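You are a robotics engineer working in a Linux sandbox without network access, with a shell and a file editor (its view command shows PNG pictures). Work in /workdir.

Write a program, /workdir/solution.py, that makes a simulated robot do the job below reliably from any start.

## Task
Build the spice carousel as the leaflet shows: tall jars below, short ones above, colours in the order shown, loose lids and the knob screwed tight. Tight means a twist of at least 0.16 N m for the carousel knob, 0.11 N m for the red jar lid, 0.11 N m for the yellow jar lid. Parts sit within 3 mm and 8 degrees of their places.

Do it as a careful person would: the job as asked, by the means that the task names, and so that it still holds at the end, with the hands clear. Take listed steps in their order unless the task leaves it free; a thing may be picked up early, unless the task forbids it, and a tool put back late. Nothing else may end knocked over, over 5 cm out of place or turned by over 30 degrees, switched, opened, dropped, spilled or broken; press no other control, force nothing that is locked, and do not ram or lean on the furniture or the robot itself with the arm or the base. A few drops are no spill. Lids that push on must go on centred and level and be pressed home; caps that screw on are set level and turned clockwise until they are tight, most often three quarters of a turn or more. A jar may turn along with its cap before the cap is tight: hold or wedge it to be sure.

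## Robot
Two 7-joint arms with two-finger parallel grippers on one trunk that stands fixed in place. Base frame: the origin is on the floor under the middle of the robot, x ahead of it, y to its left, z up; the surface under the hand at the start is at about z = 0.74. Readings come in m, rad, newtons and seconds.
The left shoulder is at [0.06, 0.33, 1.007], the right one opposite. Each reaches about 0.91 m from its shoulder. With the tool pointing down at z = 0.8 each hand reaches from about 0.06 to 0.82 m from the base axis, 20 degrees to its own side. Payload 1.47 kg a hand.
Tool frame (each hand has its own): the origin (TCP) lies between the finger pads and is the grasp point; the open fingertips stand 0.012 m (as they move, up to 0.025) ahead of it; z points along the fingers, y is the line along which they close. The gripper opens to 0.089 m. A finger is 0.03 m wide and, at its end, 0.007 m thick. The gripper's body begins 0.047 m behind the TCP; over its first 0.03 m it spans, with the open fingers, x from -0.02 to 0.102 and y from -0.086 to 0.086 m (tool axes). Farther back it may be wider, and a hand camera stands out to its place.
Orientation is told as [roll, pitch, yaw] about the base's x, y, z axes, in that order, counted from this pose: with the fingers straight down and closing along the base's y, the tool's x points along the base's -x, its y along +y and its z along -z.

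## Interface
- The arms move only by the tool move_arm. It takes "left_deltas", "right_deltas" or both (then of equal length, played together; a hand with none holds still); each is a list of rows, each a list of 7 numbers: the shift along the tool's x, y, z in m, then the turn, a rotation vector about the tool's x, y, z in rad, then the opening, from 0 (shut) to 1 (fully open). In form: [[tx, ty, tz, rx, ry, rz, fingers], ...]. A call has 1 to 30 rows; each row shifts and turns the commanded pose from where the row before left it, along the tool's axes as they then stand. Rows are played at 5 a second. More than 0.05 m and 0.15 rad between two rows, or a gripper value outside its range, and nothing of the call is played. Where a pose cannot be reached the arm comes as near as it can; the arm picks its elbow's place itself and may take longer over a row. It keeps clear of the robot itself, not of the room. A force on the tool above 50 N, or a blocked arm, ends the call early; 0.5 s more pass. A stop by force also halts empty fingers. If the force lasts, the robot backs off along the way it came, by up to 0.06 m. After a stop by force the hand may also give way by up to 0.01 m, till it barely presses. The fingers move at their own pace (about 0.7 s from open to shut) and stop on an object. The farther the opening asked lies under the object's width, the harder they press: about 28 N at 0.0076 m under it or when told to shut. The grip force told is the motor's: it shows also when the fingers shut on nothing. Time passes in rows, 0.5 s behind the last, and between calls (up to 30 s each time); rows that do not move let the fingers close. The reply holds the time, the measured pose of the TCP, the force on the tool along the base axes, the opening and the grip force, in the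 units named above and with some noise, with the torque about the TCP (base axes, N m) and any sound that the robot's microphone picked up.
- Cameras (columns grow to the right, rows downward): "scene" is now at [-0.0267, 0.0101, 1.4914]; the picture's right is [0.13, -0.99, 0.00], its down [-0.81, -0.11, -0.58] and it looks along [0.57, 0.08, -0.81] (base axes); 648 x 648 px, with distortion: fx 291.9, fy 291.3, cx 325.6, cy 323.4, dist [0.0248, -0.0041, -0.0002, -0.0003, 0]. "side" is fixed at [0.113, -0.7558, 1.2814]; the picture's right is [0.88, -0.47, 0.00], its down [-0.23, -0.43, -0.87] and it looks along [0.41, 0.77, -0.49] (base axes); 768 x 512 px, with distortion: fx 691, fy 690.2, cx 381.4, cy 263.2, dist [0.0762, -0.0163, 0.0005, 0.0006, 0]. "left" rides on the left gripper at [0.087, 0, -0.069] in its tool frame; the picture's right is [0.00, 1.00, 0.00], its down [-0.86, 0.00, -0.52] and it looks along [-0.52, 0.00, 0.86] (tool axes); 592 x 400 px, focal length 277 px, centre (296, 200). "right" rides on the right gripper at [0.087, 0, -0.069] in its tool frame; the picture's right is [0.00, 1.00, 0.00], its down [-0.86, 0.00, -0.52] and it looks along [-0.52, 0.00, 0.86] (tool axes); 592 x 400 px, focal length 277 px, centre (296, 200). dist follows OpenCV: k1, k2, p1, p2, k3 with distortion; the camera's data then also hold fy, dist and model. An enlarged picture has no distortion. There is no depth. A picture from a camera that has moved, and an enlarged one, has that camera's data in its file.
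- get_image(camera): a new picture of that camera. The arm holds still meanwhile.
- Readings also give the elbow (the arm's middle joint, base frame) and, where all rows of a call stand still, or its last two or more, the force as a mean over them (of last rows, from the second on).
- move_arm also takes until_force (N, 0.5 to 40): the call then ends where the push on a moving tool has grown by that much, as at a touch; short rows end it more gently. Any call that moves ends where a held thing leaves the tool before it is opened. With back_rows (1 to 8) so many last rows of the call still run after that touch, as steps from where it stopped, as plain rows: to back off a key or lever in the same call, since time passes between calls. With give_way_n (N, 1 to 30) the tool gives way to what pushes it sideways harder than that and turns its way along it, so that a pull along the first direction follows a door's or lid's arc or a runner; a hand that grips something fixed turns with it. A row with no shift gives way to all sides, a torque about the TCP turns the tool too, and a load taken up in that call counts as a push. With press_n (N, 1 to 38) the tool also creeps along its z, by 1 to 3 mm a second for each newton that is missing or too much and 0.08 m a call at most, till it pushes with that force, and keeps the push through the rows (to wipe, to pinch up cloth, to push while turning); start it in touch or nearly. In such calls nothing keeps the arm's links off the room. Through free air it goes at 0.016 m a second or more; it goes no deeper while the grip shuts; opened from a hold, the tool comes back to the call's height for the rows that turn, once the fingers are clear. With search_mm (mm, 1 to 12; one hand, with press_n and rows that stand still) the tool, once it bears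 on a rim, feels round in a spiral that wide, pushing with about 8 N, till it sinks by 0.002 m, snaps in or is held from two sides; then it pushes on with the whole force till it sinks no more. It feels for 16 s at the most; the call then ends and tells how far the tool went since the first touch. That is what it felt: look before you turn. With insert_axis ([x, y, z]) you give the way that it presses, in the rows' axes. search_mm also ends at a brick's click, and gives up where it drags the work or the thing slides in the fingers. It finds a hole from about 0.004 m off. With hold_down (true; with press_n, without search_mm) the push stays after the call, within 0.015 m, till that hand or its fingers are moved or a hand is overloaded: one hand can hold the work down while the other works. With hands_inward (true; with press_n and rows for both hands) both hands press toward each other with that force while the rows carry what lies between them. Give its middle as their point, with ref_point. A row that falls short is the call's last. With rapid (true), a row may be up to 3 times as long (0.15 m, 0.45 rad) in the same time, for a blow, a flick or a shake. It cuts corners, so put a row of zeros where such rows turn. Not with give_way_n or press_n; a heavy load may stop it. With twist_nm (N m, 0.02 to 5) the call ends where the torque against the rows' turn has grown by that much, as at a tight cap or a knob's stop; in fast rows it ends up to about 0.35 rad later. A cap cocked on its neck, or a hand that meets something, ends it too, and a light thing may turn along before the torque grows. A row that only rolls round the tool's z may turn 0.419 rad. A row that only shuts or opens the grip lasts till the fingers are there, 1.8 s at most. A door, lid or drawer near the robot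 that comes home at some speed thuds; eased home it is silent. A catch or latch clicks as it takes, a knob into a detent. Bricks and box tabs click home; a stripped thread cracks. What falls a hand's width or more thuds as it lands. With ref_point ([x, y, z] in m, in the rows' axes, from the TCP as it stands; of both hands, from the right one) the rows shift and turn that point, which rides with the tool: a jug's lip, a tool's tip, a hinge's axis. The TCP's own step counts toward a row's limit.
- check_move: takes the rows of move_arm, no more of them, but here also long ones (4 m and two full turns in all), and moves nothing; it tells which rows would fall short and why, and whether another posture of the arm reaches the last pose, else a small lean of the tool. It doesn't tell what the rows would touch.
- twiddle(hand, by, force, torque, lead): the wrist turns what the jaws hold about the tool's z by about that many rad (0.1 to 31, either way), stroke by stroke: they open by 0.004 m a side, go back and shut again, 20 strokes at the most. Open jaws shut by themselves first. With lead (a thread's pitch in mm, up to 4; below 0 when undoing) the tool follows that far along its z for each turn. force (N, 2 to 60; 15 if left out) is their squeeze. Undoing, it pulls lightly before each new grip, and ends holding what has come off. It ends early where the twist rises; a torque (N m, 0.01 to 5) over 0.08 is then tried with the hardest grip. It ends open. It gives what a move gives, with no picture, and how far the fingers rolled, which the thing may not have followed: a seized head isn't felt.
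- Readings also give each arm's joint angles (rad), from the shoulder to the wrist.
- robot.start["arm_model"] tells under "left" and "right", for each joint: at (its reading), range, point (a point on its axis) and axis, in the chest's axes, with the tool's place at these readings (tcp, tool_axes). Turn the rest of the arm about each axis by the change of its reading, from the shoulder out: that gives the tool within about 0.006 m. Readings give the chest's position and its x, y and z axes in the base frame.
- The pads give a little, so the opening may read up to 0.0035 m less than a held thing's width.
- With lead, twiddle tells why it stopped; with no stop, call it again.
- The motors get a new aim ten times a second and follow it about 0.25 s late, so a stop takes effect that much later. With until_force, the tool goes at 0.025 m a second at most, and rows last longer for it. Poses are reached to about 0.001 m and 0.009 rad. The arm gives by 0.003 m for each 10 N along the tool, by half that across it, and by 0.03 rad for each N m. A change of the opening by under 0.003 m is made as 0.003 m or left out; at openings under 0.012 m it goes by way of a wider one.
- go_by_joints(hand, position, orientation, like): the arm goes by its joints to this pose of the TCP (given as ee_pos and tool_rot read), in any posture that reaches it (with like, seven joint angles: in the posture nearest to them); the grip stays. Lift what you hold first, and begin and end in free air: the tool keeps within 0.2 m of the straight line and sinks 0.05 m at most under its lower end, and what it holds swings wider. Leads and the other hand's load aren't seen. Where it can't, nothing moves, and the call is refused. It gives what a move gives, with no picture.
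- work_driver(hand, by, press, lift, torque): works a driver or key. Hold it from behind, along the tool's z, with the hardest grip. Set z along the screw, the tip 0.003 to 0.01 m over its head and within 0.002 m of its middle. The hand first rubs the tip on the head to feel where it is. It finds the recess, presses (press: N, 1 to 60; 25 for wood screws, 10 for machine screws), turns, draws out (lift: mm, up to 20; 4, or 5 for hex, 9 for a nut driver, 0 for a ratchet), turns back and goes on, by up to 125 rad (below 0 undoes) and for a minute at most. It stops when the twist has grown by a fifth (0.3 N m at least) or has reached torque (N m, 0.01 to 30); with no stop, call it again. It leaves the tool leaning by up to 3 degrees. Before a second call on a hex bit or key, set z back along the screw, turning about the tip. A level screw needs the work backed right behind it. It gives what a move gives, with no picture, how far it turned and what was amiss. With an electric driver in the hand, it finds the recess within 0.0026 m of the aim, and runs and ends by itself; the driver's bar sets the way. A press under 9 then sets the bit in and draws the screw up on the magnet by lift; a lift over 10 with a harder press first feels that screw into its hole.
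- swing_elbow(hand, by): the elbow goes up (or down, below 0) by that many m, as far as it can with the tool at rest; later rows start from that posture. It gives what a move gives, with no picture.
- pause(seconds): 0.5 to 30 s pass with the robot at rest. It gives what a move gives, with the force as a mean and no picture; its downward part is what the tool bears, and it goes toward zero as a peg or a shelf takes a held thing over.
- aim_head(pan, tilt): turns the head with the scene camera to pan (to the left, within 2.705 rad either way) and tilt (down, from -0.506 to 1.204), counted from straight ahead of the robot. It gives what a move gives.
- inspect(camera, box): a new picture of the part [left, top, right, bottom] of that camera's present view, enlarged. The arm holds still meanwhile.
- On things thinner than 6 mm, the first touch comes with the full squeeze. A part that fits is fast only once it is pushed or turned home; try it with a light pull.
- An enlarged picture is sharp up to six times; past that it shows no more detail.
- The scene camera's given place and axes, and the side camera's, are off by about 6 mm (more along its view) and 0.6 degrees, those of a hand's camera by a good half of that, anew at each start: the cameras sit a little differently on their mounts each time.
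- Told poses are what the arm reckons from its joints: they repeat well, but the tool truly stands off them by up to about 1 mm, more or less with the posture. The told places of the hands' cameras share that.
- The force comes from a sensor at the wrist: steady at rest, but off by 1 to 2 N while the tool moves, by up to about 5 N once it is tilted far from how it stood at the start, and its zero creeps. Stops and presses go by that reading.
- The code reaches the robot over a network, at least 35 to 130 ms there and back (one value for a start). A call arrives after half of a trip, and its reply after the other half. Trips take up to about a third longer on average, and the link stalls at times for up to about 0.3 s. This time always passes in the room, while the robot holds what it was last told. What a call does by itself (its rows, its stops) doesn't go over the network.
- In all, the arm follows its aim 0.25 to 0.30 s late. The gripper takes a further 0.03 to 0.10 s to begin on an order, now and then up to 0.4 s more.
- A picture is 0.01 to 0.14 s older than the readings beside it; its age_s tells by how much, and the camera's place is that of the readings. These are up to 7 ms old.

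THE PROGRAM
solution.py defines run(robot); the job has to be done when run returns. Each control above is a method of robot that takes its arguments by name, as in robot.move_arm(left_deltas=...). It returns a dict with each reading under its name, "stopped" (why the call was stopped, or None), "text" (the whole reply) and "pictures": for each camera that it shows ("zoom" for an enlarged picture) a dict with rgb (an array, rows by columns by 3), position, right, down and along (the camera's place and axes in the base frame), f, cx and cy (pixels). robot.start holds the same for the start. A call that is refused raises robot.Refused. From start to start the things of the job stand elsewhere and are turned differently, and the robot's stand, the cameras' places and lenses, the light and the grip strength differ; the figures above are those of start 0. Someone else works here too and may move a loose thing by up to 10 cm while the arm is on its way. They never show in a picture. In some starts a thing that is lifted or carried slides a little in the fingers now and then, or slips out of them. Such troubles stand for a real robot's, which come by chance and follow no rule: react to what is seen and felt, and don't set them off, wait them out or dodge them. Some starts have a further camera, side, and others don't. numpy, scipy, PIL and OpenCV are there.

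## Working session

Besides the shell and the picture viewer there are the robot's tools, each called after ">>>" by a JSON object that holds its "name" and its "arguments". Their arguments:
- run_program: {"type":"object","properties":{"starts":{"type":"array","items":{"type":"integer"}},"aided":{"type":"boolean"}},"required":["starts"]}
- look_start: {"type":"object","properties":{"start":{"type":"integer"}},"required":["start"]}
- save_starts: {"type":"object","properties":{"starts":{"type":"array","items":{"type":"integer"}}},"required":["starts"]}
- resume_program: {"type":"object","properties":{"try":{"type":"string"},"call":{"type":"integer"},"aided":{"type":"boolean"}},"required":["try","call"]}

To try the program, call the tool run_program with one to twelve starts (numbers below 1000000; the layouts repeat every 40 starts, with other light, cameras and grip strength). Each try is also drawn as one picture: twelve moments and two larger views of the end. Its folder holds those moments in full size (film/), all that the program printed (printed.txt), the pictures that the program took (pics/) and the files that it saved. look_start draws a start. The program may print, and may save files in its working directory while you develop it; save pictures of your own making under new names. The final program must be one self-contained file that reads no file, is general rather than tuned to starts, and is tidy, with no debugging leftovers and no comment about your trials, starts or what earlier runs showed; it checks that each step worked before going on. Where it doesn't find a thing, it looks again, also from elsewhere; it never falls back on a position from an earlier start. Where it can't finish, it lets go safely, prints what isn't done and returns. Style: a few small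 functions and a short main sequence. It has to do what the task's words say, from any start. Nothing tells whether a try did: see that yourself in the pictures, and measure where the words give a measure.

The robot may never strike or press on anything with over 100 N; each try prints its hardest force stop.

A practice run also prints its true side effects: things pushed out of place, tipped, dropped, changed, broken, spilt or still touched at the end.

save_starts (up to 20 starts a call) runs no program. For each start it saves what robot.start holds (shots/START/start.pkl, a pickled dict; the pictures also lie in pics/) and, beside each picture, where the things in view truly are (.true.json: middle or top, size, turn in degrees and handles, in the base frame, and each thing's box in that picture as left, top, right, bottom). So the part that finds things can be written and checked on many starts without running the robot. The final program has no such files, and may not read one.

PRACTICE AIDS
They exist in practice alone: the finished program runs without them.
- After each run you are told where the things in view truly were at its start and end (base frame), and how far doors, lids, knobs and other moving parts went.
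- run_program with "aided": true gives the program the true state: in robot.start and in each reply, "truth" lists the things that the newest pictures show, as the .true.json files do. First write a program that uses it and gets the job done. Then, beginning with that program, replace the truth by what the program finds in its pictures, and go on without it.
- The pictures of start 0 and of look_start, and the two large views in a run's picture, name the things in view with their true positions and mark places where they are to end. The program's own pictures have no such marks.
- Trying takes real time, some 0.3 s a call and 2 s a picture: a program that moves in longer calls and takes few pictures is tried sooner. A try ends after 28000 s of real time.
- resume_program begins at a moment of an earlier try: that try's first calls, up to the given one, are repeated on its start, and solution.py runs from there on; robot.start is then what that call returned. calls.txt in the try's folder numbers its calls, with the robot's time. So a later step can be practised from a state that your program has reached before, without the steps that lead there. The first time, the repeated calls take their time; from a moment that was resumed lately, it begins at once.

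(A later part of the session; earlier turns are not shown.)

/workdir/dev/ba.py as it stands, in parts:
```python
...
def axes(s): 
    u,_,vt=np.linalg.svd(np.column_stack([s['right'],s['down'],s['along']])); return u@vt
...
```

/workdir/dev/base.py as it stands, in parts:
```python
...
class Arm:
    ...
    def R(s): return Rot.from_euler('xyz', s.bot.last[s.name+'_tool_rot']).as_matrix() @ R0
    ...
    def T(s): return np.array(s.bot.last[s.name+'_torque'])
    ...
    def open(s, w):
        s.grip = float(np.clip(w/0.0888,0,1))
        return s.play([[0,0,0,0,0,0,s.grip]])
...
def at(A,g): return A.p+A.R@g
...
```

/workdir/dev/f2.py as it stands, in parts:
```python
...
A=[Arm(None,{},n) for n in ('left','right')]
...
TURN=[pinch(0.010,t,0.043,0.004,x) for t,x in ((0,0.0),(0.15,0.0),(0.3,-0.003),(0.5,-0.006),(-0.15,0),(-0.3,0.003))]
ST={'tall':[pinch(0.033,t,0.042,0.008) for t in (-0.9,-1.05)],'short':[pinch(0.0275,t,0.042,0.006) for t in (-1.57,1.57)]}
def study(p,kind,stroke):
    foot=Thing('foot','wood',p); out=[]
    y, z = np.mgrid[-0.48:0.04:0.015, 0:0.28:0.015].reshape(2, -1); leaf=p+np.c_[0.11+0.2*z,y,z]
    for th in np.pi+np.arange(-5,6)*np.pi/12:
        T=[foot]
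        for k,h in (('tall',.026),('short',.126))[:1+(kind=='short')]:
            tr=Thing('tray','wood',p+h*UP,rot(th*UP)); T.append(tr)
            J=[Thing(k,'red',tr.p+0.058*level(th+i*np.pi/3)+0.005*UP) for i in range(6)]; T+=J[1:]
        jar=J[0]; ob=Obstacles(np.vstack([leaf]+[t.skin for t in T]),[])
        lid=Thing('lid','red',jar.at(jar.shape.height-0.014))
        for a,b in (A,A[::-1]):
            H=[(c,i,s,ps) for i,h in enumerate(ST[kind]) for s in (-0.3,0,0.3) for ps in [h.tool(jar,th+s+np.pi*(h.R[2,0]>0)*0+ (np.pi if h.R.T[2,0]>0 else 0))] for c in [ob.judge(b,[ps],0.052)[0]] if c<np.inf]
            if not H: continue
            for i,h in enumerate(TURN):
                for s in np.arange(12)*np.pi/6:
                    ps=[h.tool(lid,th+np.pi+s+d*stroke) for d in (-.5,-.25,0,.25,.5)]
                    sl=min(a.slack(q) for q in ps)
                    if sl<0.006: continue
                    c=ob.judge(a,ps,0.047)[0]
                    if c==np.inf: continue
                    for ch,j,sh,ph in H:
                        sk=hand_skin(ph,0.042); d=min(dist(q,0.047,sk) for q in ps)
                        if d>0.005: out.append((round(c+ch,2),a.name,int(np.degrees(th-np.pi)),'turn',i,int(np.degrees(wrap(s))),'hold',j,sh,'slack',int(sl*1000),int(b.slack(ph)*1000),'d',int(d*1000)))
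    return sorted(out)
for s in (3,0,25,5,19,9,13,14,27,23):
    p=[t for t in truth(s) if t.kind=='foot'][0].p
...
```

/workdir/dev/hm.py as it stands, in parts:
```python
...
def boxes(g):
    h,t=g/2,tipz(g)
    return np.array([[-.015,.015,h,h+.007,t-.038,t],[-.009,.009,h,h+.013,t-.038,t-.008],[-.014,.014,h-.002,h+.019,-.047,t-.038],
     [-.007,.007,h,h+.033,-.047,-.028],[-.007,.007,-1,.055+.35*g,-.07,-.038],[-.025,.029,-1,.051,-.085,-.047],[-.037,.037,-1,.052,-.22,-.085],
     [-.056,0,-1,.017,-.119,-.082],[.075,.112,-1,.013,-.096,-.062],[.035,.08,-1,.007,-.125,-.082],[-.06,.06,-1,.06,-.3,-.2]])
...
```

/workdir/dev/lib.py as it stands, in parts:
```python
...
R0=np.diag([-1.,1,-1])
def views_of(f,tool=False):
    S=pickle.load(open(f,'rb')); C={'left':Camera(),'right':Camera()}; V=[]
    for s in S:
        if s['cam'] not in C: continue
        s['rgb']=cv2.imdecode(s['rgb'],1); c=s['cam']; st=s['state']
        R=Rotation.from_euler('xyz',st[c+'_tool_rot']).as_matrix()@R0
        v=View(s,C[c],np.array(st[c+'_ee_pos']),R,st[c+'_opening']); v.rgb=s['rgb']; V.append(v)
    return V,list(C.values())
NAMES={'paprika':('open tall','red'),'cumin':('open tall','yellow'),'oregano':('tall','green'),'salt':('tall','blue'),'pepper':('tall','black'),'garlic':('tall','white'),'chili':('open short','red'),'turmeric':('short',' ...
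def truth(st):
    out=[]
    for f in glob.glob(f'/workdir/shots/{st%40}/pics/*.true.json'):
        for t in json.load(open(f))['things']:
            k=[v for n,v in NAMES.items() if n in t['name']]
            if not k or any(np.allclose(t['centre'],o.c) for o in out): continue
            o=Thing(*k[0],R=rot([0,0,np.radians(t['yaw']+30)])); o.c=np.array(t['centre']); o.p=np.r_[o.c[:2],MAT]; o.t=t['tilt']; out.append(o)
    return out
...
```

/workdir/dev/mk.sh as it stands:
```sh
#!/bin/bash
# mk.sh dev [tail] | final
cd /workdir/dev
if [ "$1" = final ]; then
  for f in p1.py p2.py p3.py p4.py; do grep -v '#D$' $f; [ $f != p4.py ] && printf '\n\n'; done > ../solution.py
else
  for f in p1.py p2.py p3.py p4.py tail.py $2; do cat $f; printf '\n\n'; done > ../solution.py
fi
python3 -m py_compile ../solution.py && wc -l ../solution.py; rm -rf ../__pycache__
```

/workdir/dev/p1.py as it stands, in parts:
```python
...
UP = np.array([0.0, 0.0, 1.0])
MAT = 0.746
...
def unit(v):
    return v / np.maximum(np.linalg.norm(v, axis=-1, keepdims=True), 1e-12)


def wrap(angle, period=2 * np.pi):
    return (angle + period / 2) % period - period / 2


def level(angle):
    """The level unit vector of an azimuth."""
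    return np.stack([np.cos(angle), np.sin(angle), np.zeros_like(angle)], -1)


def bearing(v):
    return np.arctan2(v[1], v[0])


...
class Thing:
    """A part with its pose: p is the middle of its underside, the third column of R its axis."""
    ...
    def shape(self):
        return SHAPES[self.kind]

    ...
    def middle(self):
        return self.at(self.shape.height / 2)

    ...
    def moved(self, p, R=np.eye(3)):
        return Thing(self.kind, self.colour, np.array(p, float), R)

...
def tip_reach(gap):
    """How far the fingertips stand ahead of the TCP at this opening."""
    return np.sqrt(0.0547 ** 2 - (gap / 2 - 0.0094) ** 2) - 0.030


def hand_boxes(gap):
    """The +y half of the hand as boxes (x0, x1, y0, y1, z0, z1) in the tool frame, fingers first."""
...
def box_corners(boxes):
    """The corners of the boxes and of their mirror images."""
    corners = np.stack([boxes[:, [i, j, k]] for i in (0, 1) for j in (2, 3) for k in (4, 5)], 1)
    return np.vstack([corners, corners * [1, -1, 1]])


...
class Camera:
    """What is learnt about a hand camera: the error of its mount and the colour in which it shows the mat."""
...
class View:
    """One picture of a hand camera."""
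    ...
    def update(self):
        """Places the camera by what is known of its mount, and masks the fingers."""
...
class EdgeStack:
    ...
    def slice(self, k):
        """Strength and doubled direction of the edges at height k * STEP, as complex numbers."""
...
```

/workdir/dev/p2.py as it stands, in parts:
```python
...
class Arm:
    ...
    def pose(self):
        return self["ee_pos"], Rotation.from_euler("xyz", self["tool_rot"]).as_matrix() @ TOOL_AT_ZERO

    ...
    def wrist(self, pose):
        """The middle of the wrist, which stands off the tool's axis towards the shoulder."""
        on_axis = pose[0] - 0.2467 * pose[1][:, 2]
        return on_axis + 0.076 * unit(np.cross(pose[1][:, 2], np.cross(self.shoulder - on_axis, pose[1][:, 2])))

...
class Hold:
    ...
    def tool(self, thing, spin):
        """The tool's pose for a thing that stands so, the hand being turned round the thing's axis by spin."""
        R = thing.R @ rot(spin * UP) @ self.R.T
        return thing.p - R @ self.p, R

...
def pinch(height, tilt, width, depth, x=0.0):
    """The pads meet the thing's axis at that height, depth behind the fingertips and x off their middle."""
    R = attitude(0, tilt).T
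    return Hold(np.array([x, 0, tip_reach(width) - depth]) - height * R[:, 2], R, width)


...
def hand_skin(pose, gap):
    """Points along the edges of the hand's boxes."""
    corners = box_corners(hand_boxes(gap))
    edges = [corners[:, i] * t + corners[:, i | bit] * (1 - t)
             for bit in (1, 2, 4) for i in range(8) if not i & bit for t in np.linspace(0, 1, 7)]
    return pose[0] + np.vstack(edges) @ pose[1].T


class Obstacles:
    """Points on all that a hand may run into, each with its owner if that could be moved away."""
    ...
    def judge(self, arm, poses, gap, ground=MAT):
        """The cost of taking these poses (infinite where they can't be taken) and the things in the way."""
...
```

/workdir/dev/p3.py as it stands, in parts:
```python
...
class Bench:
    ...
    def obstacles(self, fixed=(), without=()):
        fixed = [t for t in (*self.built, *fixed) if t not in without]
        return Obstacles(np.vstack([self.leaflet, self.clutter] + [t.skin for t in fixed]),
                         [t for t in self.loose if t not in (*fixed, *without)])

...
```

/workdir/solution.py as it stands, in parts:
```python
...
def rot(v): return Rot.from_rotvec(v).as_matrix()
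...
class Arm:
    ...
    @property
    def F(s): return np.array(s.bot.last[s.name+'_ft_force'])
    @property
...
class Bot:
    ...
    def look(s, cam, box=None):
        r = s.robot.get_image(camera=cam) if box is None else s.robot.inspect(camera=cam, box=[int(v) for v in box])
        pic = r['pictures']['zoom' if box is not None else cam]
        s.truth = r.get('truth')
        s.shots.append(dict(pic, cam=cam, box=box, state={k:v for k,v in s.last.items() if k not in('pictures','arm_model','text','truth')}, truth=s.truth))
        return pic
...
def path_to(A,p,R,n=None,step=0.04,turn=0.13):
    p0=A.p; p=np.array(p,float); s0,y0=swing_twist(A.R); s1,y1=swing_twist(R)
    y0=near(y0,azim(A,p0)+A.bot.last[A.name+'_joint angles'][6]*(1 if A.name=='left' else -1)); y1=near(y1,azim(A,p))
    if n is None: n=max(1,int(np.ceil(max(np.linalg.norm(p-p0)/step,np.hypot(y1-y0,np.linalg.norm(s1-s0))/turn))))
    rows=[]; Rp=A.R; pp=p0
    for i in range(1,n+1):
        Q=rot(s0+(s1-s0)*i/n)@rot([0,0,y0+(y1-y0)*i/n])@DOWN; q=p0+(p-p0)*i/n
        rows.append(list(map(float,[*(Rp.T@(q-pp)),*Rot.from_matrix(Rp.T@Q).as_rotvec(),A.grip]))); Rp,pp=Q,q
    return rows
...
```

```bash
cd /workdir/dev; python3 - <<'E'
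s=open('f2.py').read()
s=s.replace("ob=Obstacles(np.vstack([leaf]+[t.skin for t in T]),[])","ob=Obstacles(np.vstack([leaf]+[t.skin for t in T]),[]); ob2=Obstacles(np.vstack([leaf,foot.skin]),[])")
s=s.replace("c=ob.judge(a,ps,0.047)[0]","c=ob2.judge(a,ps,0.047)[0]")
s=s.replace("'tall':[pinch(0.033,t,0.042,0.008) for t in (-0.9,-1.05)]","'tall':[pinch(h,t,0.042,0.008) for h,t in ((0.033,-0.9),(0.033,-1.05),(0.042,-1.15),(0.05,-1.2))]")
s=s.replace("for s in (3,0,25,5,19,9,13,14,27,23)","for s in (3,25,5,19,13,14,23)")
open('f2.py','w').write(s)
E
time python3 f2.py
```

```text
3 | [0.61  0.053] | tall | 17 | 0.97 left 75 turn 2 -180 hold 0 0 slack 64 216 d 5 | 1.1 left -45 turn 2 -180 hold 0 0 slack 70 47 d 5
3 | [0.61  0.053] | short | 0
25 | [ 0.696 -0.076] | tall | 1 | 2.01 right 15 turn 2 -180 hold 0 0 slack 6 109 d 5
25 | [ 0.696 -0.076] | short | 0
5 | [0.734 0.042] | tall | 0
5 | [0.734 0.042] | short | 0
19 | [0.745 0.011] | tall | 0
19 | [0.745 0.011] | short | 0
13 | [ 0.772 -0.043] | tall | 0
13 | [ 0.772 -0.043] | short | 0
14 | [0.802 0.099] | tall | 0
14 | [0.802 0.099] | short | 0
23 | [0.801 0.057] | tall | 0
23 | [0.801 0.057] | short | 0
real	1m15.964s
user	1m0.083s
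sys	0m16.072s
```

```bash
cd /workdir/dev; cat hm.py; cat > f3.py <<'E'
exec(open('f2.py').read().split('def study')[0])
p=np.array([0.624,0.089,MAT]); th=np.pi
def pair(pose,gap,ph):
    pts=hand_skin(ph,0.042); q, boxes = (pts - pose[0]) @ pose[1], hand_boxes(gap); q[:,1]=abs(q[:,1])
    d = np.linalg.norm(np.maximum(np.maximum(boxes[:, None, 0::2] - q, q - boxes[:, None, 1::2]),0),axis=2)
    i,j=np.unravel_index(d.argmin(),d.shape); return f"{d.min()*1000:3.0f}({i},{j%11})"
for kind,h in (('tall',.031),('short',.131)):
  jar=Thing(kind,'red',p+h*UP); lid=Thing('lid','red',jar.at(jar.shape.height-.014))
  for j,H in enumerate(ST[kind]):
    ph=H.tool(jar,th+(np.pi if H.R.T[2,0]>0 else 0)); print(kind,j,'low',(ph[0][2]+box_corners(hand_boxes(.05))@ph[1][2]).min().round(3),'wrist',A[1].wrist(ph)[2].round(3))
    for i in range(4): print('   ',i,*[pair(TURN[i].tool(lid,np.radians(d)),0.047,ph) for d in range(0,181,15)])
E
python3 f3.py
```

```text
from base import *
def boxes(g):
    h,t=g/2,tipz(g)
    return np.array([[-.015,.015,h,h+.007,t-.038,t],[-.009,.009,h,h+.013,t-.038,t-.008],[-.014,.014,h-.002,h+.019,-.047,t-.038],
     [-.007,.007,h,h+.033,-.047,-.028],[-.007,.007,-1,.055+.35*g,-.07,-.038],[-.025,.029,-1,.051,-.085,-.047],[-.037,.037,-1,.052,-.22,-.085],
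     [-.056,0,-1,.017,-.119,-.082],[.075,.112,-1,.013,-.096,-.062],[.035,.08,-1,.007,-.125,-.082],[-.06,.06,-1,.06,-.3,-.2]])
def dist(p,R,g,pts):
    q=(pts-p)@R; q[:,1]=abs(q[:,1]); B=boxes(g)
    d=np.maximum(B[:,None,0::2]-q,q-B[:,None,1::2])
    return (np.linalg.norm(np.maximum(d,0),axis=2)+np.minimum(d.max(2),0)).min()
def skin(g):
    out=[]
    for b in boxes(g):
        b=b.copy(); b[2]=max(b[2],0)
        G=np.stack(np.meshgrid(*[np.linspace(b[i],b[i+1],2+int((b[i+1]-b[i])/0.012)) for i in (0,2,4)]),-1).reshape(-1,3)
        G=G[(np.isclose(G,b[0::2])|np.isclose(G,b[1::2])).sum(1)>=2]; out+=[G,G*[1,-1,1]]
    return np.vstack(out)
def cyl(c,r,z0,z1):
    a=np.linspace(0,2*np.pi,int(r*800)+4); return np.array([[c[0]+r*np.cos(t),c[1]+r*np.sin(t),z] for t in a for z in np.linspace(z0,z1,2+int((z1-z0)/0.008))])
def reach(side,p,R):
    S=np.array([.06,.33*side,1.007]); w=p-.2467*R[:,2]-S; ax=w@R[:,2]; lat=np.sqrt(w@w-ax*ax)
    return .649-np.hypot(ax,lat-.076)
def lean(head,tilt,up): return att(head,tilt) if up else att(head+np.pi,-tilt)
tall 0 low 0.77 wrist 0.948
    0  12(0,2)   8(0,2)   4(0,2)   1(5,7)   0(2,7)   0(1,5)   0(1,5)   0(1,5)   0(2,7)   1(5,7)   4(0,2)   3(8,7)   0(8,6)
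    1   8(5,7)   5(5,7)   1(5,7)   0(2,7)   0(0,5)   0(0,5)   0(1,5)   0(1,5)   1(1,5)   4(0,5)   4(0,2)   9(0,2)  12(8,7)
    2   1(5,7)   0(5,7)   0(2,7)   0(2,7)   0(1,5)   0(1,5)   0(1,5)   0(1,5)   0(1,5)   2(0,5)   5(0,5)  10(0,2)  14(0,2)
    3   0(5,7)   0(5,7)   0(2,7)   0(2,7)   0(1,5)   0(1,5)   0(1,5)   0(0,5)   0(0,5)   0(0,5)   3(0,5)   8(0,5)  14(0,5)
tall 1 low 0.751 wrist 0.924
    0  16(0,0)  13(0,2)  10(0,2)  10(1,5)   6(1,5)   0(3,7)   0(3,7)   0(3,7)   6(1,5)  10(1,5)  10(0,2)  13(8,7)  13(8,7)
    1  14(0,0)  12(0,2)   8(0,2)   9(0,5)   1(3,7)   0(3,7)   0(3,7)   2(3,7)   7(1,5)  10(0,5)  12(0,2)  15(0,2)  18(0,0)
    2  15(0,0)  12(5,7)   6(5,7)   5(5,7)   0(3,7)   0(3,7)   0(4,7)   4(3,7)   6(1,5)   8(0,5)  11(0,5)  16(0,2)  20(0,2)
    3   0(7,7)   0(7,7)   0(5,7)   0(3,7)   0(3,7)   0(3,7)   0(4,7)   6(1,5)   6(0,5)   6(0,5)   9(0,5)  15(0,5)  22(0,5)
tall 2 low 0.748 wrist 0.916
    0  11(0,0)   9(0,0)   6(0,2)   7(0,2)   8(0,2)   3(4,7)   2(4,7)   3(4,7)   8(0,2)   7(0,2)   6(0,2)   9(0,0)  11(0,0)
    1   9(0,0)   6(0,0)   5(0,2)   6(0,2)   4(4,7)   3(4,7)   2(4,7)   5(4,7)   7(0,0)   8(0,2)   8(0,2)  10(0,0)  12(0,0)
    2   9(0,0)   6(0,0)   5(0,2)   4(5,7)   0(4,7)   0(4,7)   0(4,7)   4(0,2)   5(0,0)   8(0,0)  10(0,0)  12(0,0)  14(0,0)
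    3   1(7,7)   2(7,7)   0(5,7)   0(5,7)   0(4,7)   0(4,7)   1(4,7)   6(0,2)   5(0,0)   6(0,0)   9(0,0)  13(0,0)  16(0,0)
tall 3 low 0.751 wrist 0.916
    0   4(0,0)   2(0,0)   1(0,2)   2(0,0)   2(0,0)   0(4,7)   0(4,7)   0(4,7)   2(0,0)   2(0,0)   1(0,2)   2(0,0)   4(0,0)
    1   3(0,0)   1(0,0)   0(0,2)   1(0,0)   3(0,0)   0(4,7)   0(4,7)   0(0,0)   0(0,0)   2(0,0)   3(0,2)   4(0,0)   6(0,0)
    2   3(0,0)   1(0,0)   0(0,2)   1(0,0)   0(4,7)   0(4,7)   0(4,7)   1(0,2)   0(0,0)   2(0,0)   4(0,0)   6(0,0)   8(0,0)
    3   0(7,7)   1(7,7)   0(5,7)   0(5,7)   0(4,7)   0(4,7)   0(4,7)   3(0,2)   0(0,2)   2(0,0)   3(0,0)   6(0,0)   9(0,0)
short 0 low 0.793 wrist 0.923
    0   4(0,0)   4(0,0)   4(0,0)   4(0,0)   4(0,0)   4(0,0)   7(0,2)   4(0,0)   4(0,0)   4(0,0)   4(0,0)   4(0,0)   4(0,0)
    1   2(0,0)   2(0,0)   2(0,0)   2(0,0)   5(0,0)   6(0,0)   6(0,2)   2(0,0)   2(0,0)   2(0,0)   2(0,0)   2(0,0)   3(0,0)
    2   2(0,0)   1(0,0)   1(0,0)   3(0,0)   6(0,0)   8(0,0)   9(0,2)   3(0,0)   1(0,0)   1(0,0)   1(0,0)   2(0,0)   2(0,0)
    3   0(0,0)   1(0,0)   0(0,0)   3(0,0)   6(0,0)  10(0,0)  12(0,2)   7(0,0)   2(0,0)   0(0,0)   2(0,0)   1(0,0)   0(0,0)
short 1 low 0.845 wrist 0.923
    0   4(0,0)   4(0,0)   4(0,0)   4(0,0)   4(0,0)   4(0,0)   7(0,2)   4(0,0)   4(0,0)   4(0,0)   4(0,0)   0(8,8)   0(8,8)
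    1   2(0,0)   2(0,0)   2(0,0)   2(0,0)   5(0,0)   5(4,8)   6(0,2)   2(0,0)   2(0,0)   2(0,0)   2(0,0)   2(0,0)   3(0,0)
    2   0(7,8)   0(7,8)   0(6,8)   0(6,8)   4(4,8)   4(4,8)   8(4,8)   3(0,0)   1(0,0)   1(0,0)   1(0,0)   2(0,0)   2(0,0)
    3   0(6,8)   0(6,8)   0(5,8)   0(6,8)   0(4,8)   2(4,8)   9(4,8)   7(0,0)   2(0,0)   0(0,0)   2(0,0)   1(0,0)   0(0,0)
```

```bash
cd /workdir/dev
cat > p2.py <<'E'
# ---------------------------------------------------------------- the arms

OPEN = 0.0888
TOOL_AT_ZERO = np.diag([-1.0, 1.0, -1.0])


class Trouble(Exception):
    """A step didn't go as planned."""


def attitude(heading, tilt):
    """The camera stands towards heading; the fingers lean that way by tilt (camera up), or away (camera low)."""
    return rot(heading * UP) @ rot([0, -tilt, 0]) @ np.diag([1.0, -1.0, -1.0])


def heading_of(R):
    return bearing(-R[:, 1]) - np.pi / 2


def shifted(pose, by):
    return pose[0] + by, pose[1]


def raised(pose, height):
    return shifted(pose, height * UP)


def swung(pose, centre, angle):
    """The pose turned about the vertical through centre."""
    return centre + rot(angle * UP) @ (pose[0] - centre), rot(angle * UP) @ pose[1]


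def arc(pose, centre, angle, rise=0.0, step=0.08):
    return [raised(swung(pose, centre, angle * t), rise * t) for t in np.linspace(0, 1, int(abs(angle) / step) + 2)[1:]]


def line(start, end, turn=None):
    """Poses from start to end, one to a row. The heading changes by turn, or else the short way round."""
    (p0, R0), (p1, R1) = start, end
    turn = wrap(heading_of(R1) - heading_of(R0)) if turn is None else turn
    rest = Rotation.from_matrix(R0.T @ rot(-turn * UP) @ R1).as_rotvec()
    count = int(max(np.linalg.norm(p1 - p0) / 0.035, (abs(turn) + np.linalg.norm(rest)) / 0.14)) + 1
    return [(p0 + t * (p1 - p0), rot(t * turn * UP) @ R0 @ rot(t * rest)) for t in np.linspace(0, 1, count + 1)[1:]]


class Arm:
    """One arm with its gripper and camera. Poses are pairs (TCP, tool axes)."""

    def __init__(self, robot, readings, name):
        self.robot, self.readings, self.name = robot, readings, name
        self.side = 1 if name == "left" else -1
        self.shoulder = np.array([0.06, 0.33 * self.side, 1.007])
        self.rest = np.array([0.36, 0.54 * self.side, 1.07]), attitude(0.3 * self.side, 0.4)
        self.camera, self.opening = Camera(), OPEN
        self.load = self.hold = self.origin = None

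    def __getitem__(self, reading):
        return np.array(self.readings[f"{self.name}_{reading}"])

    @property
    def pose(self):
        return self["ee_pos"], Rotation.from_euler("xyz", self["tool_rot"]).as_matrix() @ TOOL_AT_ZERO

    @property
    def gap(self):
        return float(self["opening"])

    def twist(self, centre):
        """The torque on the hand about the vertical through centre."""
        return (self["torque"] + np.cross(self.pose[0] - centre, self["ft_force"]))[2]

    def roll(self, pose):
        """The heading of a pose against the direction from the shoulder: about the angle of the last joint."""
        return wrap(heading_of(pose[1]) - bearing(pose[0] - self.shoulder))

    def wrist(self, pose):
        """About the middle of the wrist, which stands off the tool's axis towards a point under the shoulder."""
        on_axis = pose[0] - 0.2467 * pose[1][:, 2]
        towards = self.shoulder - 0.3 * (1 + pose[1][2, 2]) * UP - on_axis
        return on_axis + 0.076 * unit(towards - (towards @ pose[1][:, 2]) * pose[1][:, 2])

    def slack(self, pose):
        """How much farther the arm could stretch at this pose."""
        return 0.649 - np.linalg.norm(self.wrist(pose) - self.shoulder)

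    def strain(self, pose):
        """The cost of a pose for the arm alone."""
        slack, roll = self.slack(pose), abs(self.roll(pose))
        return 20 * max(0.04 - slack, 0) + 0.4 * (roll / np.pi) ** 2 if slack > 0.006 and roll < 3.0 else np.inf

    def flight(self, start, end):
        """As line, but turning the way that keeps the last joint within its range."""
        roll = self.roll(start)
        if np.allclose(start[0], self.pose[0], atol=0.15) and abs(roll) > 2.4:
            joint = self["joint angles"][6] * self.side
            roll = joint + wrap(roll - joint)
        sweep = bearing(end[0] - self.shoulder) - bearing(start[0] - self.shoulder)
        return line(start, end, self.roll(end) - roll + sweep)

    def rows(self, poses):
        return [[*map(float, R.T @ (q - p)), *map(float, Rotation.from_matrix(R.T @ Q).as_rotvec()), self.opening / OPEN]
                for (p, R), (q, Q) in zip([self.pose, *poses], poses)]

    def reaches(self, stops):
        """Asks the robot whether it can go through these poses."""
        poses = [pose for a, b in zip([self.pose, *stops], stops) for pose in self.flight(a, b)]
        keep_every = len(poses) // (30 - len(stops)) + 1
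        poses = [pose for i, pose in enumerate(poses) if i % keep_every == 0 or any(np.allclose(pose[0], s[0]) and np.allclose(pose[1], s[1]) for s in stops)]
        try:
            text = self.robot.check_move(**{f"{self.name}_deltas": self.rows(poses[:30])})["text"]
        except self.robot.Refused:
            log("   check refused")  #D
            return False
        if "every row is in reach" not in text: log("   check:", text[:230])  #D
        return "every row is in reach" in text

    def play(self, poses, expect_stop=False, **options):
        """Follows the poses and comes to rest. Tells whether the move was stopped."""
        rows = self.rows(poses) + [[0.0] * 6 + [self.opening / OPEN]] * 2
        for i in range(0, len(rows), 30):
            reply = self.robot.move_arm(**{f"{self.name}_deltas": rows[i:i + 30]}, **options)
            self.readings.update(reply)
            note(self, reply)  #D
            if reply["stopped"] and not expect_stop:
                raise Trouble(f"the {self.name} arm was stopped: {reply['stopped']}")
            if reply["stopped"]:
                return True
        return False

    def go(self, pose, **options):
        return self.play(line(self.pose, pose), **options)

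    def settle_at(self, pose, within=0.0004):
        """Goes to a pose near by, and again while it stands off it."""
        for _ in range(3):
            if np.linalg.norm(self.pose[0] - pose[0]) < within and np.allclose(self.pose[1], pose[1], atol=15 * within):
                return
            self.go(pose)
        if np.linalg.norm(self.pose[0] - pose[0]) > 0.003:
            raise Trouble(f"the {self.name} arm falls short")

    def touch(self, pose, force=7):
        """Goes slowly towards a pose. Tells whether it met something."""
        return self.go(pose, expect_stop=True, until_force=force)

    def fingers(self, opening):
        self.opening = min(opening, OPEN)
        self.play([self.pose])

    def grip(self, width):
        self.fingers(0.0)
        if not -0.005 < self.gap - width < 0.0025:
            raise Trouble(f"the {self.name} hand closed to {self.gap:.4f} m, not on something {width:.4f} m wide")

    def look(self):
        picture = self.robot.get_image(camera=self.name)["pictures"][self.name]
        view = View(picture, self.camera, *self.pose, self.gap)
        keep(self, view, picture)  #D
        return view


# ---------------------------------------------------------------- planning

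class Hold:
    """A way to have a thing in the hand: its pose (p, R) in the tool frame, and its width between the pads."""

    def __init__(self, p, R, width):
        self.p, self.R, self.width = p, R, width

    def tool(self, thing, spin):
        """The tool's pose for a thing that stands so, the hand being turned round the thing's axis by spin."""
        R = thing.R @ rot(spin * UP) @ self.R.T
        return thing.p - R @ self.p, R

    def spin(self, thing, pose):
        return bearing((thing.R.T @ pose[1] @ self.R)[:, 0])

    def like(self, thing, pose):
        """The tool's pose for the thing that is most like the one given."""
        return self.tool(thing, self.spin(thing, pose))

    def carried(self, thing, pose):
        return thing.moved(pose[0] + pose[1] @ self.p, pose[1] @ self.R)


def pinch(height, tilt, width, depth, x=0.0):
    """The pads meet the thing's axis at that height, depth behind the fingertips and x off their middle."""
    R = attitude(0, tilt).T
    return Hold(np.array([x, 0, tip_reach(width) - depth]) - height * R[:, 2], R, width)


def jar_holds(height):
    return ([pinch(height - 0.016, tilt, 0.042, 0.008, 0.007) for tilt in (0.35, 0.55, 0.15, 0.75)]
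            + [pinch(height - 0.016, tilt, 0.042, 0.008) for tilt in (-0.75, -1.0, 1.0)]
            + [pinch(0.55 * height, tilt, 0.042, 0.007) for tilt in (0.8, -0.8, 1.57, -1.57)])


HOLDS = {
    "ring": [pinch(0.0047, 0.66, 0.040, 0.003, -0.012), pinch(0.004, 0.0, 0.040, 0.0025)],
    "tray": [pinch(0.019, tilt, 0.025, 0.003, -0.012) for tilt in (0.66, 0.8)],
    "sleeve": [pinch(0.060, tilt, 0.0224, 0.003, -0.012) for tilt in (0.66, 0.8)]
    + [pinch(0.06, 0.0, 0.0224, 0.008), pinch(0.055, 0.8, 0.0224, 0.0), pinch(0.035, 1.57, 0.0224, 0.006)],
    "lid": [pinch(0.0105, tilt, 0.043, 0.004, x) for tilt, x in ((0.0, 0.0), (0.15, 0.0), (0.3, -0.003), (0.5, -0.006))],
    "knob": [pinch(0.0475, tilt, 0.033, 0.007) for tilt in (0.78, 0.55, 0.3, 1.47, -1.47)]
    + [Hold(np.array([0, -0.03, tip_reach(0.06) - 0.006]), rot([-np.pi / 2, 0, 0]) @ rot(np.pi / 2 * UP), 0.060)],
    "tall": jar_holds(0.082), "open tall": jar_holds(0.082), "short": jar_holds(0.052), "open short": jar_holds(0.052),
}
STEADYING = {"tall": [pinch(0.034, tilt, 0.042, 0.007) for tilt in (-0.9, -1.0)],
             "short": [pinch(0.025, -1.57, 0.042, 0.006)]}
SPINS = np.arange(24) * np.pi / 12
ROOM_NEEDED = np.array([1.5, 1.5, 3, 3, 4, 5, 8, 6, 6, 6, 10]) / 1000     # by each box of the hand


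def room(pose, gap, points, needed=ROOM_NEEDED):
    """How far each point is from the hand, in multiples of the room that is needed there (3 at most)."""
    q, boxes = (points - pose[0]) @ pose[1], hand_boxes(gap)
    q[:, 1] = abs(q[:, 1])
    near = (abs(q[:, 0] - 0.02) < 0.115) & (q[:, 1] < 0.1) & (q[:, 2] < 0.035)
    d = np.maximum(boxes[:, None, 0::2] - q[near], q[near] - boxes[:, None, 1::2])
    result = np.full(len(points), 3.0)
    result[near] = np.minimum((np.linalg.norm(np.maximum(d, 0), axis=2) / needed[:, None]).min(0), 3)
    return result


def hand_skin(pose, gap):
    """Points along the edges of the hand's boxes."""
    corners = box_corners(hand_boxes(gap))
    edges = [corners[:, i] * t + corners[:, i | bit] * (1 - t)
             for bit in (1, 2, 4) for i in range(8) if not i & bit for t in np.linspace(0, 1, 7)]
    return pose[0] + np.vstack(edges) @ pose[1].T


class Obstacles:
    """Points on all that a hand may run into, each with its owner if that could be moved away."""

    def __init__(self, fixed, loose):
        self.loose = list(loose)
        pieces = [fixed] + [t.skin for t in self.loose]
        self.points, self.owners = np.vstack(pieces), np.repeat(np.arange(len(pieces)) - 1, [len(p) for p in pieces])

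    def judge(self, arm, poses, gap, ground=MAT):
        """The cost of taking these poses (infinite where they can't be taken) and the things in the way."""
        strain = max(arm.strain(pose) for pose in poses)
        rooms, corners = np.full(len(self.points), 3.0), box_corners(hand_boxes(gap))
        for pose in poses:
            wrist = arm.wrist(pose)
            heights = (pose[0][2] + corners @ pose[1][2]).min(1).reshape(2, -1) - ground
            if strain == np.inf or heights[:, :2].min() < 0 or heights[:, 2:].min() < 0.007 or wrist[2] < ground + 0.07:
                return np.inf, []
            rooms = np.minimum(rooms, room(pose, gap, self.points))
            if wrist[2] < 1.0:
                rooms = np.minimum(rooms, (np.linalg.norm(self.points - wrist, axis=1) - 0.055) / 0.01)
        owners = np.unique(self.owners[rooms < 1])
        if -1 in owners:
            return np.inf, []
        blockers, least = [self.loose[i] for i in owners], rooms[~np.isin(self.owners, owners)].min()
        return strain + 0.3 * (3 - least) + sum(5 if t.kind == "tray" else 1.5 for t in blockers), blockers

    def passable(self, poses, gap, arm):
        """Whether the hand and what it carries pass all with room to spare."""
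        for pose in poses:
            if room(pose, gap, self.points).min() < 3:
                return False
            if arm.load:
                skin = arm.hold.carried(arm.load, pose).skin
                centre = (skin.min(0) + skin.max(0))[:2] / 2
                radius = np.linalg.norm(skin[:, :2] - centre, axis=1).max() + 0.015
                under = np.linalg.norm(self.points[:, :2] - centre, axis=1) < radius
                if skin[:, 2].min() < self.points[under, 2].max(initial=MAT) + 0.015:
                    return False
        return True


class Seat:
    """Where a thing is to go: offset from a base part, in that part's axes. From entry above, it is led in."""

    def __init__(self, base, offset=(0, 0, 0), entry=0.018, holds=slice(None), arms=None):
        self.base, self.offset, self.entry, self.holds, self.arms = base, np.array(offset, float), entry, holds, arms

    def ghost(self, thing):
        return thing.moved(self.base.p + self.base.R @ self.offset, self.base.R)


Stance = namedtuple("Stance", "cost pose blockers")
Way = namedtuple("Way", "cost arm hold take put")
Crew = namedtuple("Crew", "cost turn turner hold start sweep holder steady blockers")


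def stances(arm, hold, thing, gap, obstacles, spins=SPINS, rise=0.05):
    """The best ways for the hand to stand round a thing."""
    found, ground = [], min(MAT, thing.skin[:, 2].min()) - 0.0002
    for spin in spins:
        pose = hold.tool(thing, spin)
        if pose[1][2, 2] < -0.4 and abs(pose[1][2, 1]) < 0.3 and arm.slack(raised(pose, rise)) > 0.004:
            cost, blockers = obstacles.judge(arm, [pose], gap, ground)
            found += [Stance(cost + 2 * abs(pose[1][2, 1]), pose, blockers)] * int(cost < np.inf)
    return sorted(found, key=lambda s: s.cost)[:3]


def best_stroke(costs, steps):
    """Of the costs at all SPINS, the run of one of these lengths that is best: its cost, upper end and sweep."""
    options = [(np.max([np.roll(costs, k) for k in range(n + 1)], 0) + 0.8 / n, n) for n in steps]
    worst, n = min(options, key=lambda option: option[0].min())
    return worst.min(), worst.argmin(), n * SPINS[1]


def crews(arms, tray, jar, lid, obstacles):
    """Ways for one hand to steady a jar in its pocket while the other turns the lid, the tray being turned first."""
    outward, found = bearing(jar.p - tray.p), []
    neighbours = np.vstack([t.skin for t in tray.riders if t is not jar])
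    rod = np.r_[tray.p[:2], 0] + np.arange(0.85, 0.92, 0.004)[:, None] * UP
    for grip, off, hold in product(STEADYING[jar.kind.split()[-1]], (0, -0.2, 0.2), HOLDS["lid"]):
        steady = grip.tool(jar, outward + off - bearing(jar.R[:, 0]))
        poses, other_hand = [hold.tool(lid, spin) for spin in SPINS], hand_skin(steady, 0.042)
        rooms = np.array([min(room(pose, 0.048, other_hand, np.maximum(ROOM_NEEDED * 0.8, 0.004)).min(),
                              room(pose, 0.048, rod, ROOM_NEEDED + 0.004).min()) for pose in poses])
        crowding = np.where(rooms < 1, np.inf, 1 / np.maximum(rooms, 1)) + 0.3 * (3 - room(steady, 0.05, neighbours).min())
        for side, (turner, holder) in product(np.arange(-5, 6) * np.pi / 12, (arms, arms[::-1])):
            turn = wrap(np.pi + side - outward)
            turned, held = [swung(pose, tray.p, turn) for pose in poses], swung(steady, tray.p, turn)
            strains = [c if c == np.inf else c + turner.strain(raised(pose, 0.02)) for c, pose in zip(crowding, turned)]
            cost, k, sweep = best_stroke(np.array(strains), (1, 2, 3, 4))
            if cost < np.inf:
                more, blockers = obstacles.judge(holder, [held, shifted(held, -0.05 * held[1][:, 2])], 0.055)
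                askew = abs(wrap(holder.roll(held) - np.pi)) * abs(held[1][2, 0])
                found.append(Crew(cost + more + askew ** 2, turn, turner, hold, turned[k], sweep, holder, held, blockers))
    return sorted((crew for crew in found if crew.cost < np.inf), key=lambda crew: crew.cost)
E
cat > f2.py <<'E'
from lib import *
exec(open('p2.py').read())
def log(*a): pass
A=[Arm(None,{},n) for n in ('left','right')]
def study(p,kind):
    foot=Thing('foot','wood',p); th=1.0
    y, z = np.mgrid[-0.48:0.04:0.015, 0:0.28:0.015].reshape(2, -1); leaf=p+np.c_[0.11+0.2*z,y,z]
    T=[foot]; tiers=[]
    for k,h in (('tall',.026),('short',.126))[:1+(kind=='short')]:
        tr=Thing('tray','wood',p+h*UP,rot(th*UP)); tr.riders=[Thing(k,'red',tr.p+0.058*level(th+i*np.pi/3)+0.005*UP) for i in range(6)]; tiers.append(tr)
    for t in tiers[:-1]: T+=[t]+t.riders
    jar=tr.riders[0]; ob=Obstacles(np.vstack([leaf]+[t.skin for t in T]),[])
    lid=Thing('lid','red',jar.at(jar.shape.height-0.014))
    return [f"{c.cost:.2f} {c.turner.name} dir {np.degrees(wrap(c.turn+th-np.pi)):.0f} h{HOLDS['lid'].index(c.hold)} rel {np.degrees(wrap(heading_of(c.start[1])-c.turn-th-np.pi)):.0f} sw {np.degrees(c.sweep):.0f} sl {c.turner.slack(c.start)*1000:.0f} st {np.degrees(np.arccos(-c.steady[1][2,2])):.0f}/{np.degrees(c.holder.roll(c.steady)):.0f}" for c in crews(A,tr,jar,lid,ob)]
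for s in (3,0,25,5,19,13,14,23):
    p=[t for t in truth(s) if t.kind=='foot'][0].p
    for kind in ('tall','short'):
        o=study(p,kind); print(s,p[:2],kind,len(o),*o[:2],sep=' | ')
E
time python3 f2.py
```

```text
3 | [0.61  0.053] | tall | 301 | 1.19 left dir 45 h0 rel 18 sw 60 sl 112 st 57/-169 | 1.20 right dir -15 h0 rel 18 sw 30 sl 79 st 57/-167
3 | [0.61  0.053] | short | 185 | 1.15 left dir 15 h0 rel -27 sw 60 sl 117 st 90/169 | 1.17 right dir -15 h0 rel 93 sw 60 sl 60 st 90/-167
0 | [0.624 0.089] | tall | 269 | 1.19 left dir 45 h0 rel 18 sw 60 sl 118 st 57/-171 | 1.20 right dir -15 h0 rel 18 sw 30 sl 46 st 57/-171
0 | [0.624 0.089] | short | 179 | 1.16 left dir 45 h0 rel -42 sw 60 sl 98 st 90/-171 | 1.16 left dir 45 h3 rel -57 sw 45 sl 221 st 90/-171
25 | [ 0.696 -0.076] | tall | 182 | 1.19 right dir -15 h0 rel 18 sw 30 sl 74 st 57/-161 | 1.23 right dir -45 h0 rel 33 sw 60 sl 49 st 57/166
25 | [ 0.696 -0.076] | short | 138 | 1.16 left dir 30 h3 rel -57 sw 45 sl 93 st 90/-171 | 1.19 right dir -30 h3 rel 93 sw 45 sl 145 st 90/171
5 | [0.734 0.042] | tall | 106 | 1.25 left dir 15 h1 rel 18 sw 45 sl 46 st 57/165 | 1.35 left dir 0 h1 rel 18 sw 30 sl 64 st 57/148
5 | [0.734 0.042] | short | 117 | 1.19 right dir -45 h3 rel 108 sw 30 sl 53 st 90/167 | 1.20 left dir 45 h3 rel -57 sw 45 sl 106 st 90/-162
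19 | [0.745 0.011] | tall | 91 | 1.33 left dir 0 h1 rel 18 sw 45 sl 40 st 57/151 | 1.43 left dir 15 h1 rel 3 sw 30 sl 31 st 57/167
19 | [0.745 0.011] | short | 107 | 1.18 right dir -45 h3 rel 108 sw 30 sl 57 st 90/170 | 1.20 left dir 15 h3 rel -57 sw 45 sl 108 st 90/167
13 | [ 0.772 -0.043] | tall | 42 | 1.49 right dir 0 h1 rel 18 sw 30 sl 41 st 57/-150 | 1.53 right dir 15 h1 rel 18 sw 30 sl 44 st 57/-134
13 | [ 0.772 -0.043] | short | 73 | 1.21 right dir -30 h3 rel 93 sw 45 sl 65 st 90/166 | 1.24 right dir -15 h3 rel 93 sw 30 sl 51 st 90/-166
14 | [0.802 0.099] | tall | 21 | 1.59 left dir 0 h1 rel 18 sw 45 sl 25 st 57/147 | 1.67 left dir 0 h2 rel 18 sw 30 sl 54 st 57/147
14 | [0.802 0.099] | short | 35 | 1.19 left dir 45 h3 rel -57 sw 45 sl 72 st 90/-164 | 1.23 left dir 30 h3 rel -42 sw 45 sl 85 st 90/-168
23 | [0.801 0.057] | tall | 30 | 1.76 left dir 0 h2 rel 18 sw 30 sl 38 st 57/150 | 1.84 left dir -15 h2 rel 18 sw 30 sl 53 st 57/134
23 | [0.801 0.057] | short | 34 | 1.24 left dir 30 h3 rel -42 sw 45 sl 69 st 90/-166 | 1.32 left dir 15 h3 rel -57 sw 30 sl 75 st 90/166
real	0m7.565s
user	0m7.542s
sys	0m0.099s
```

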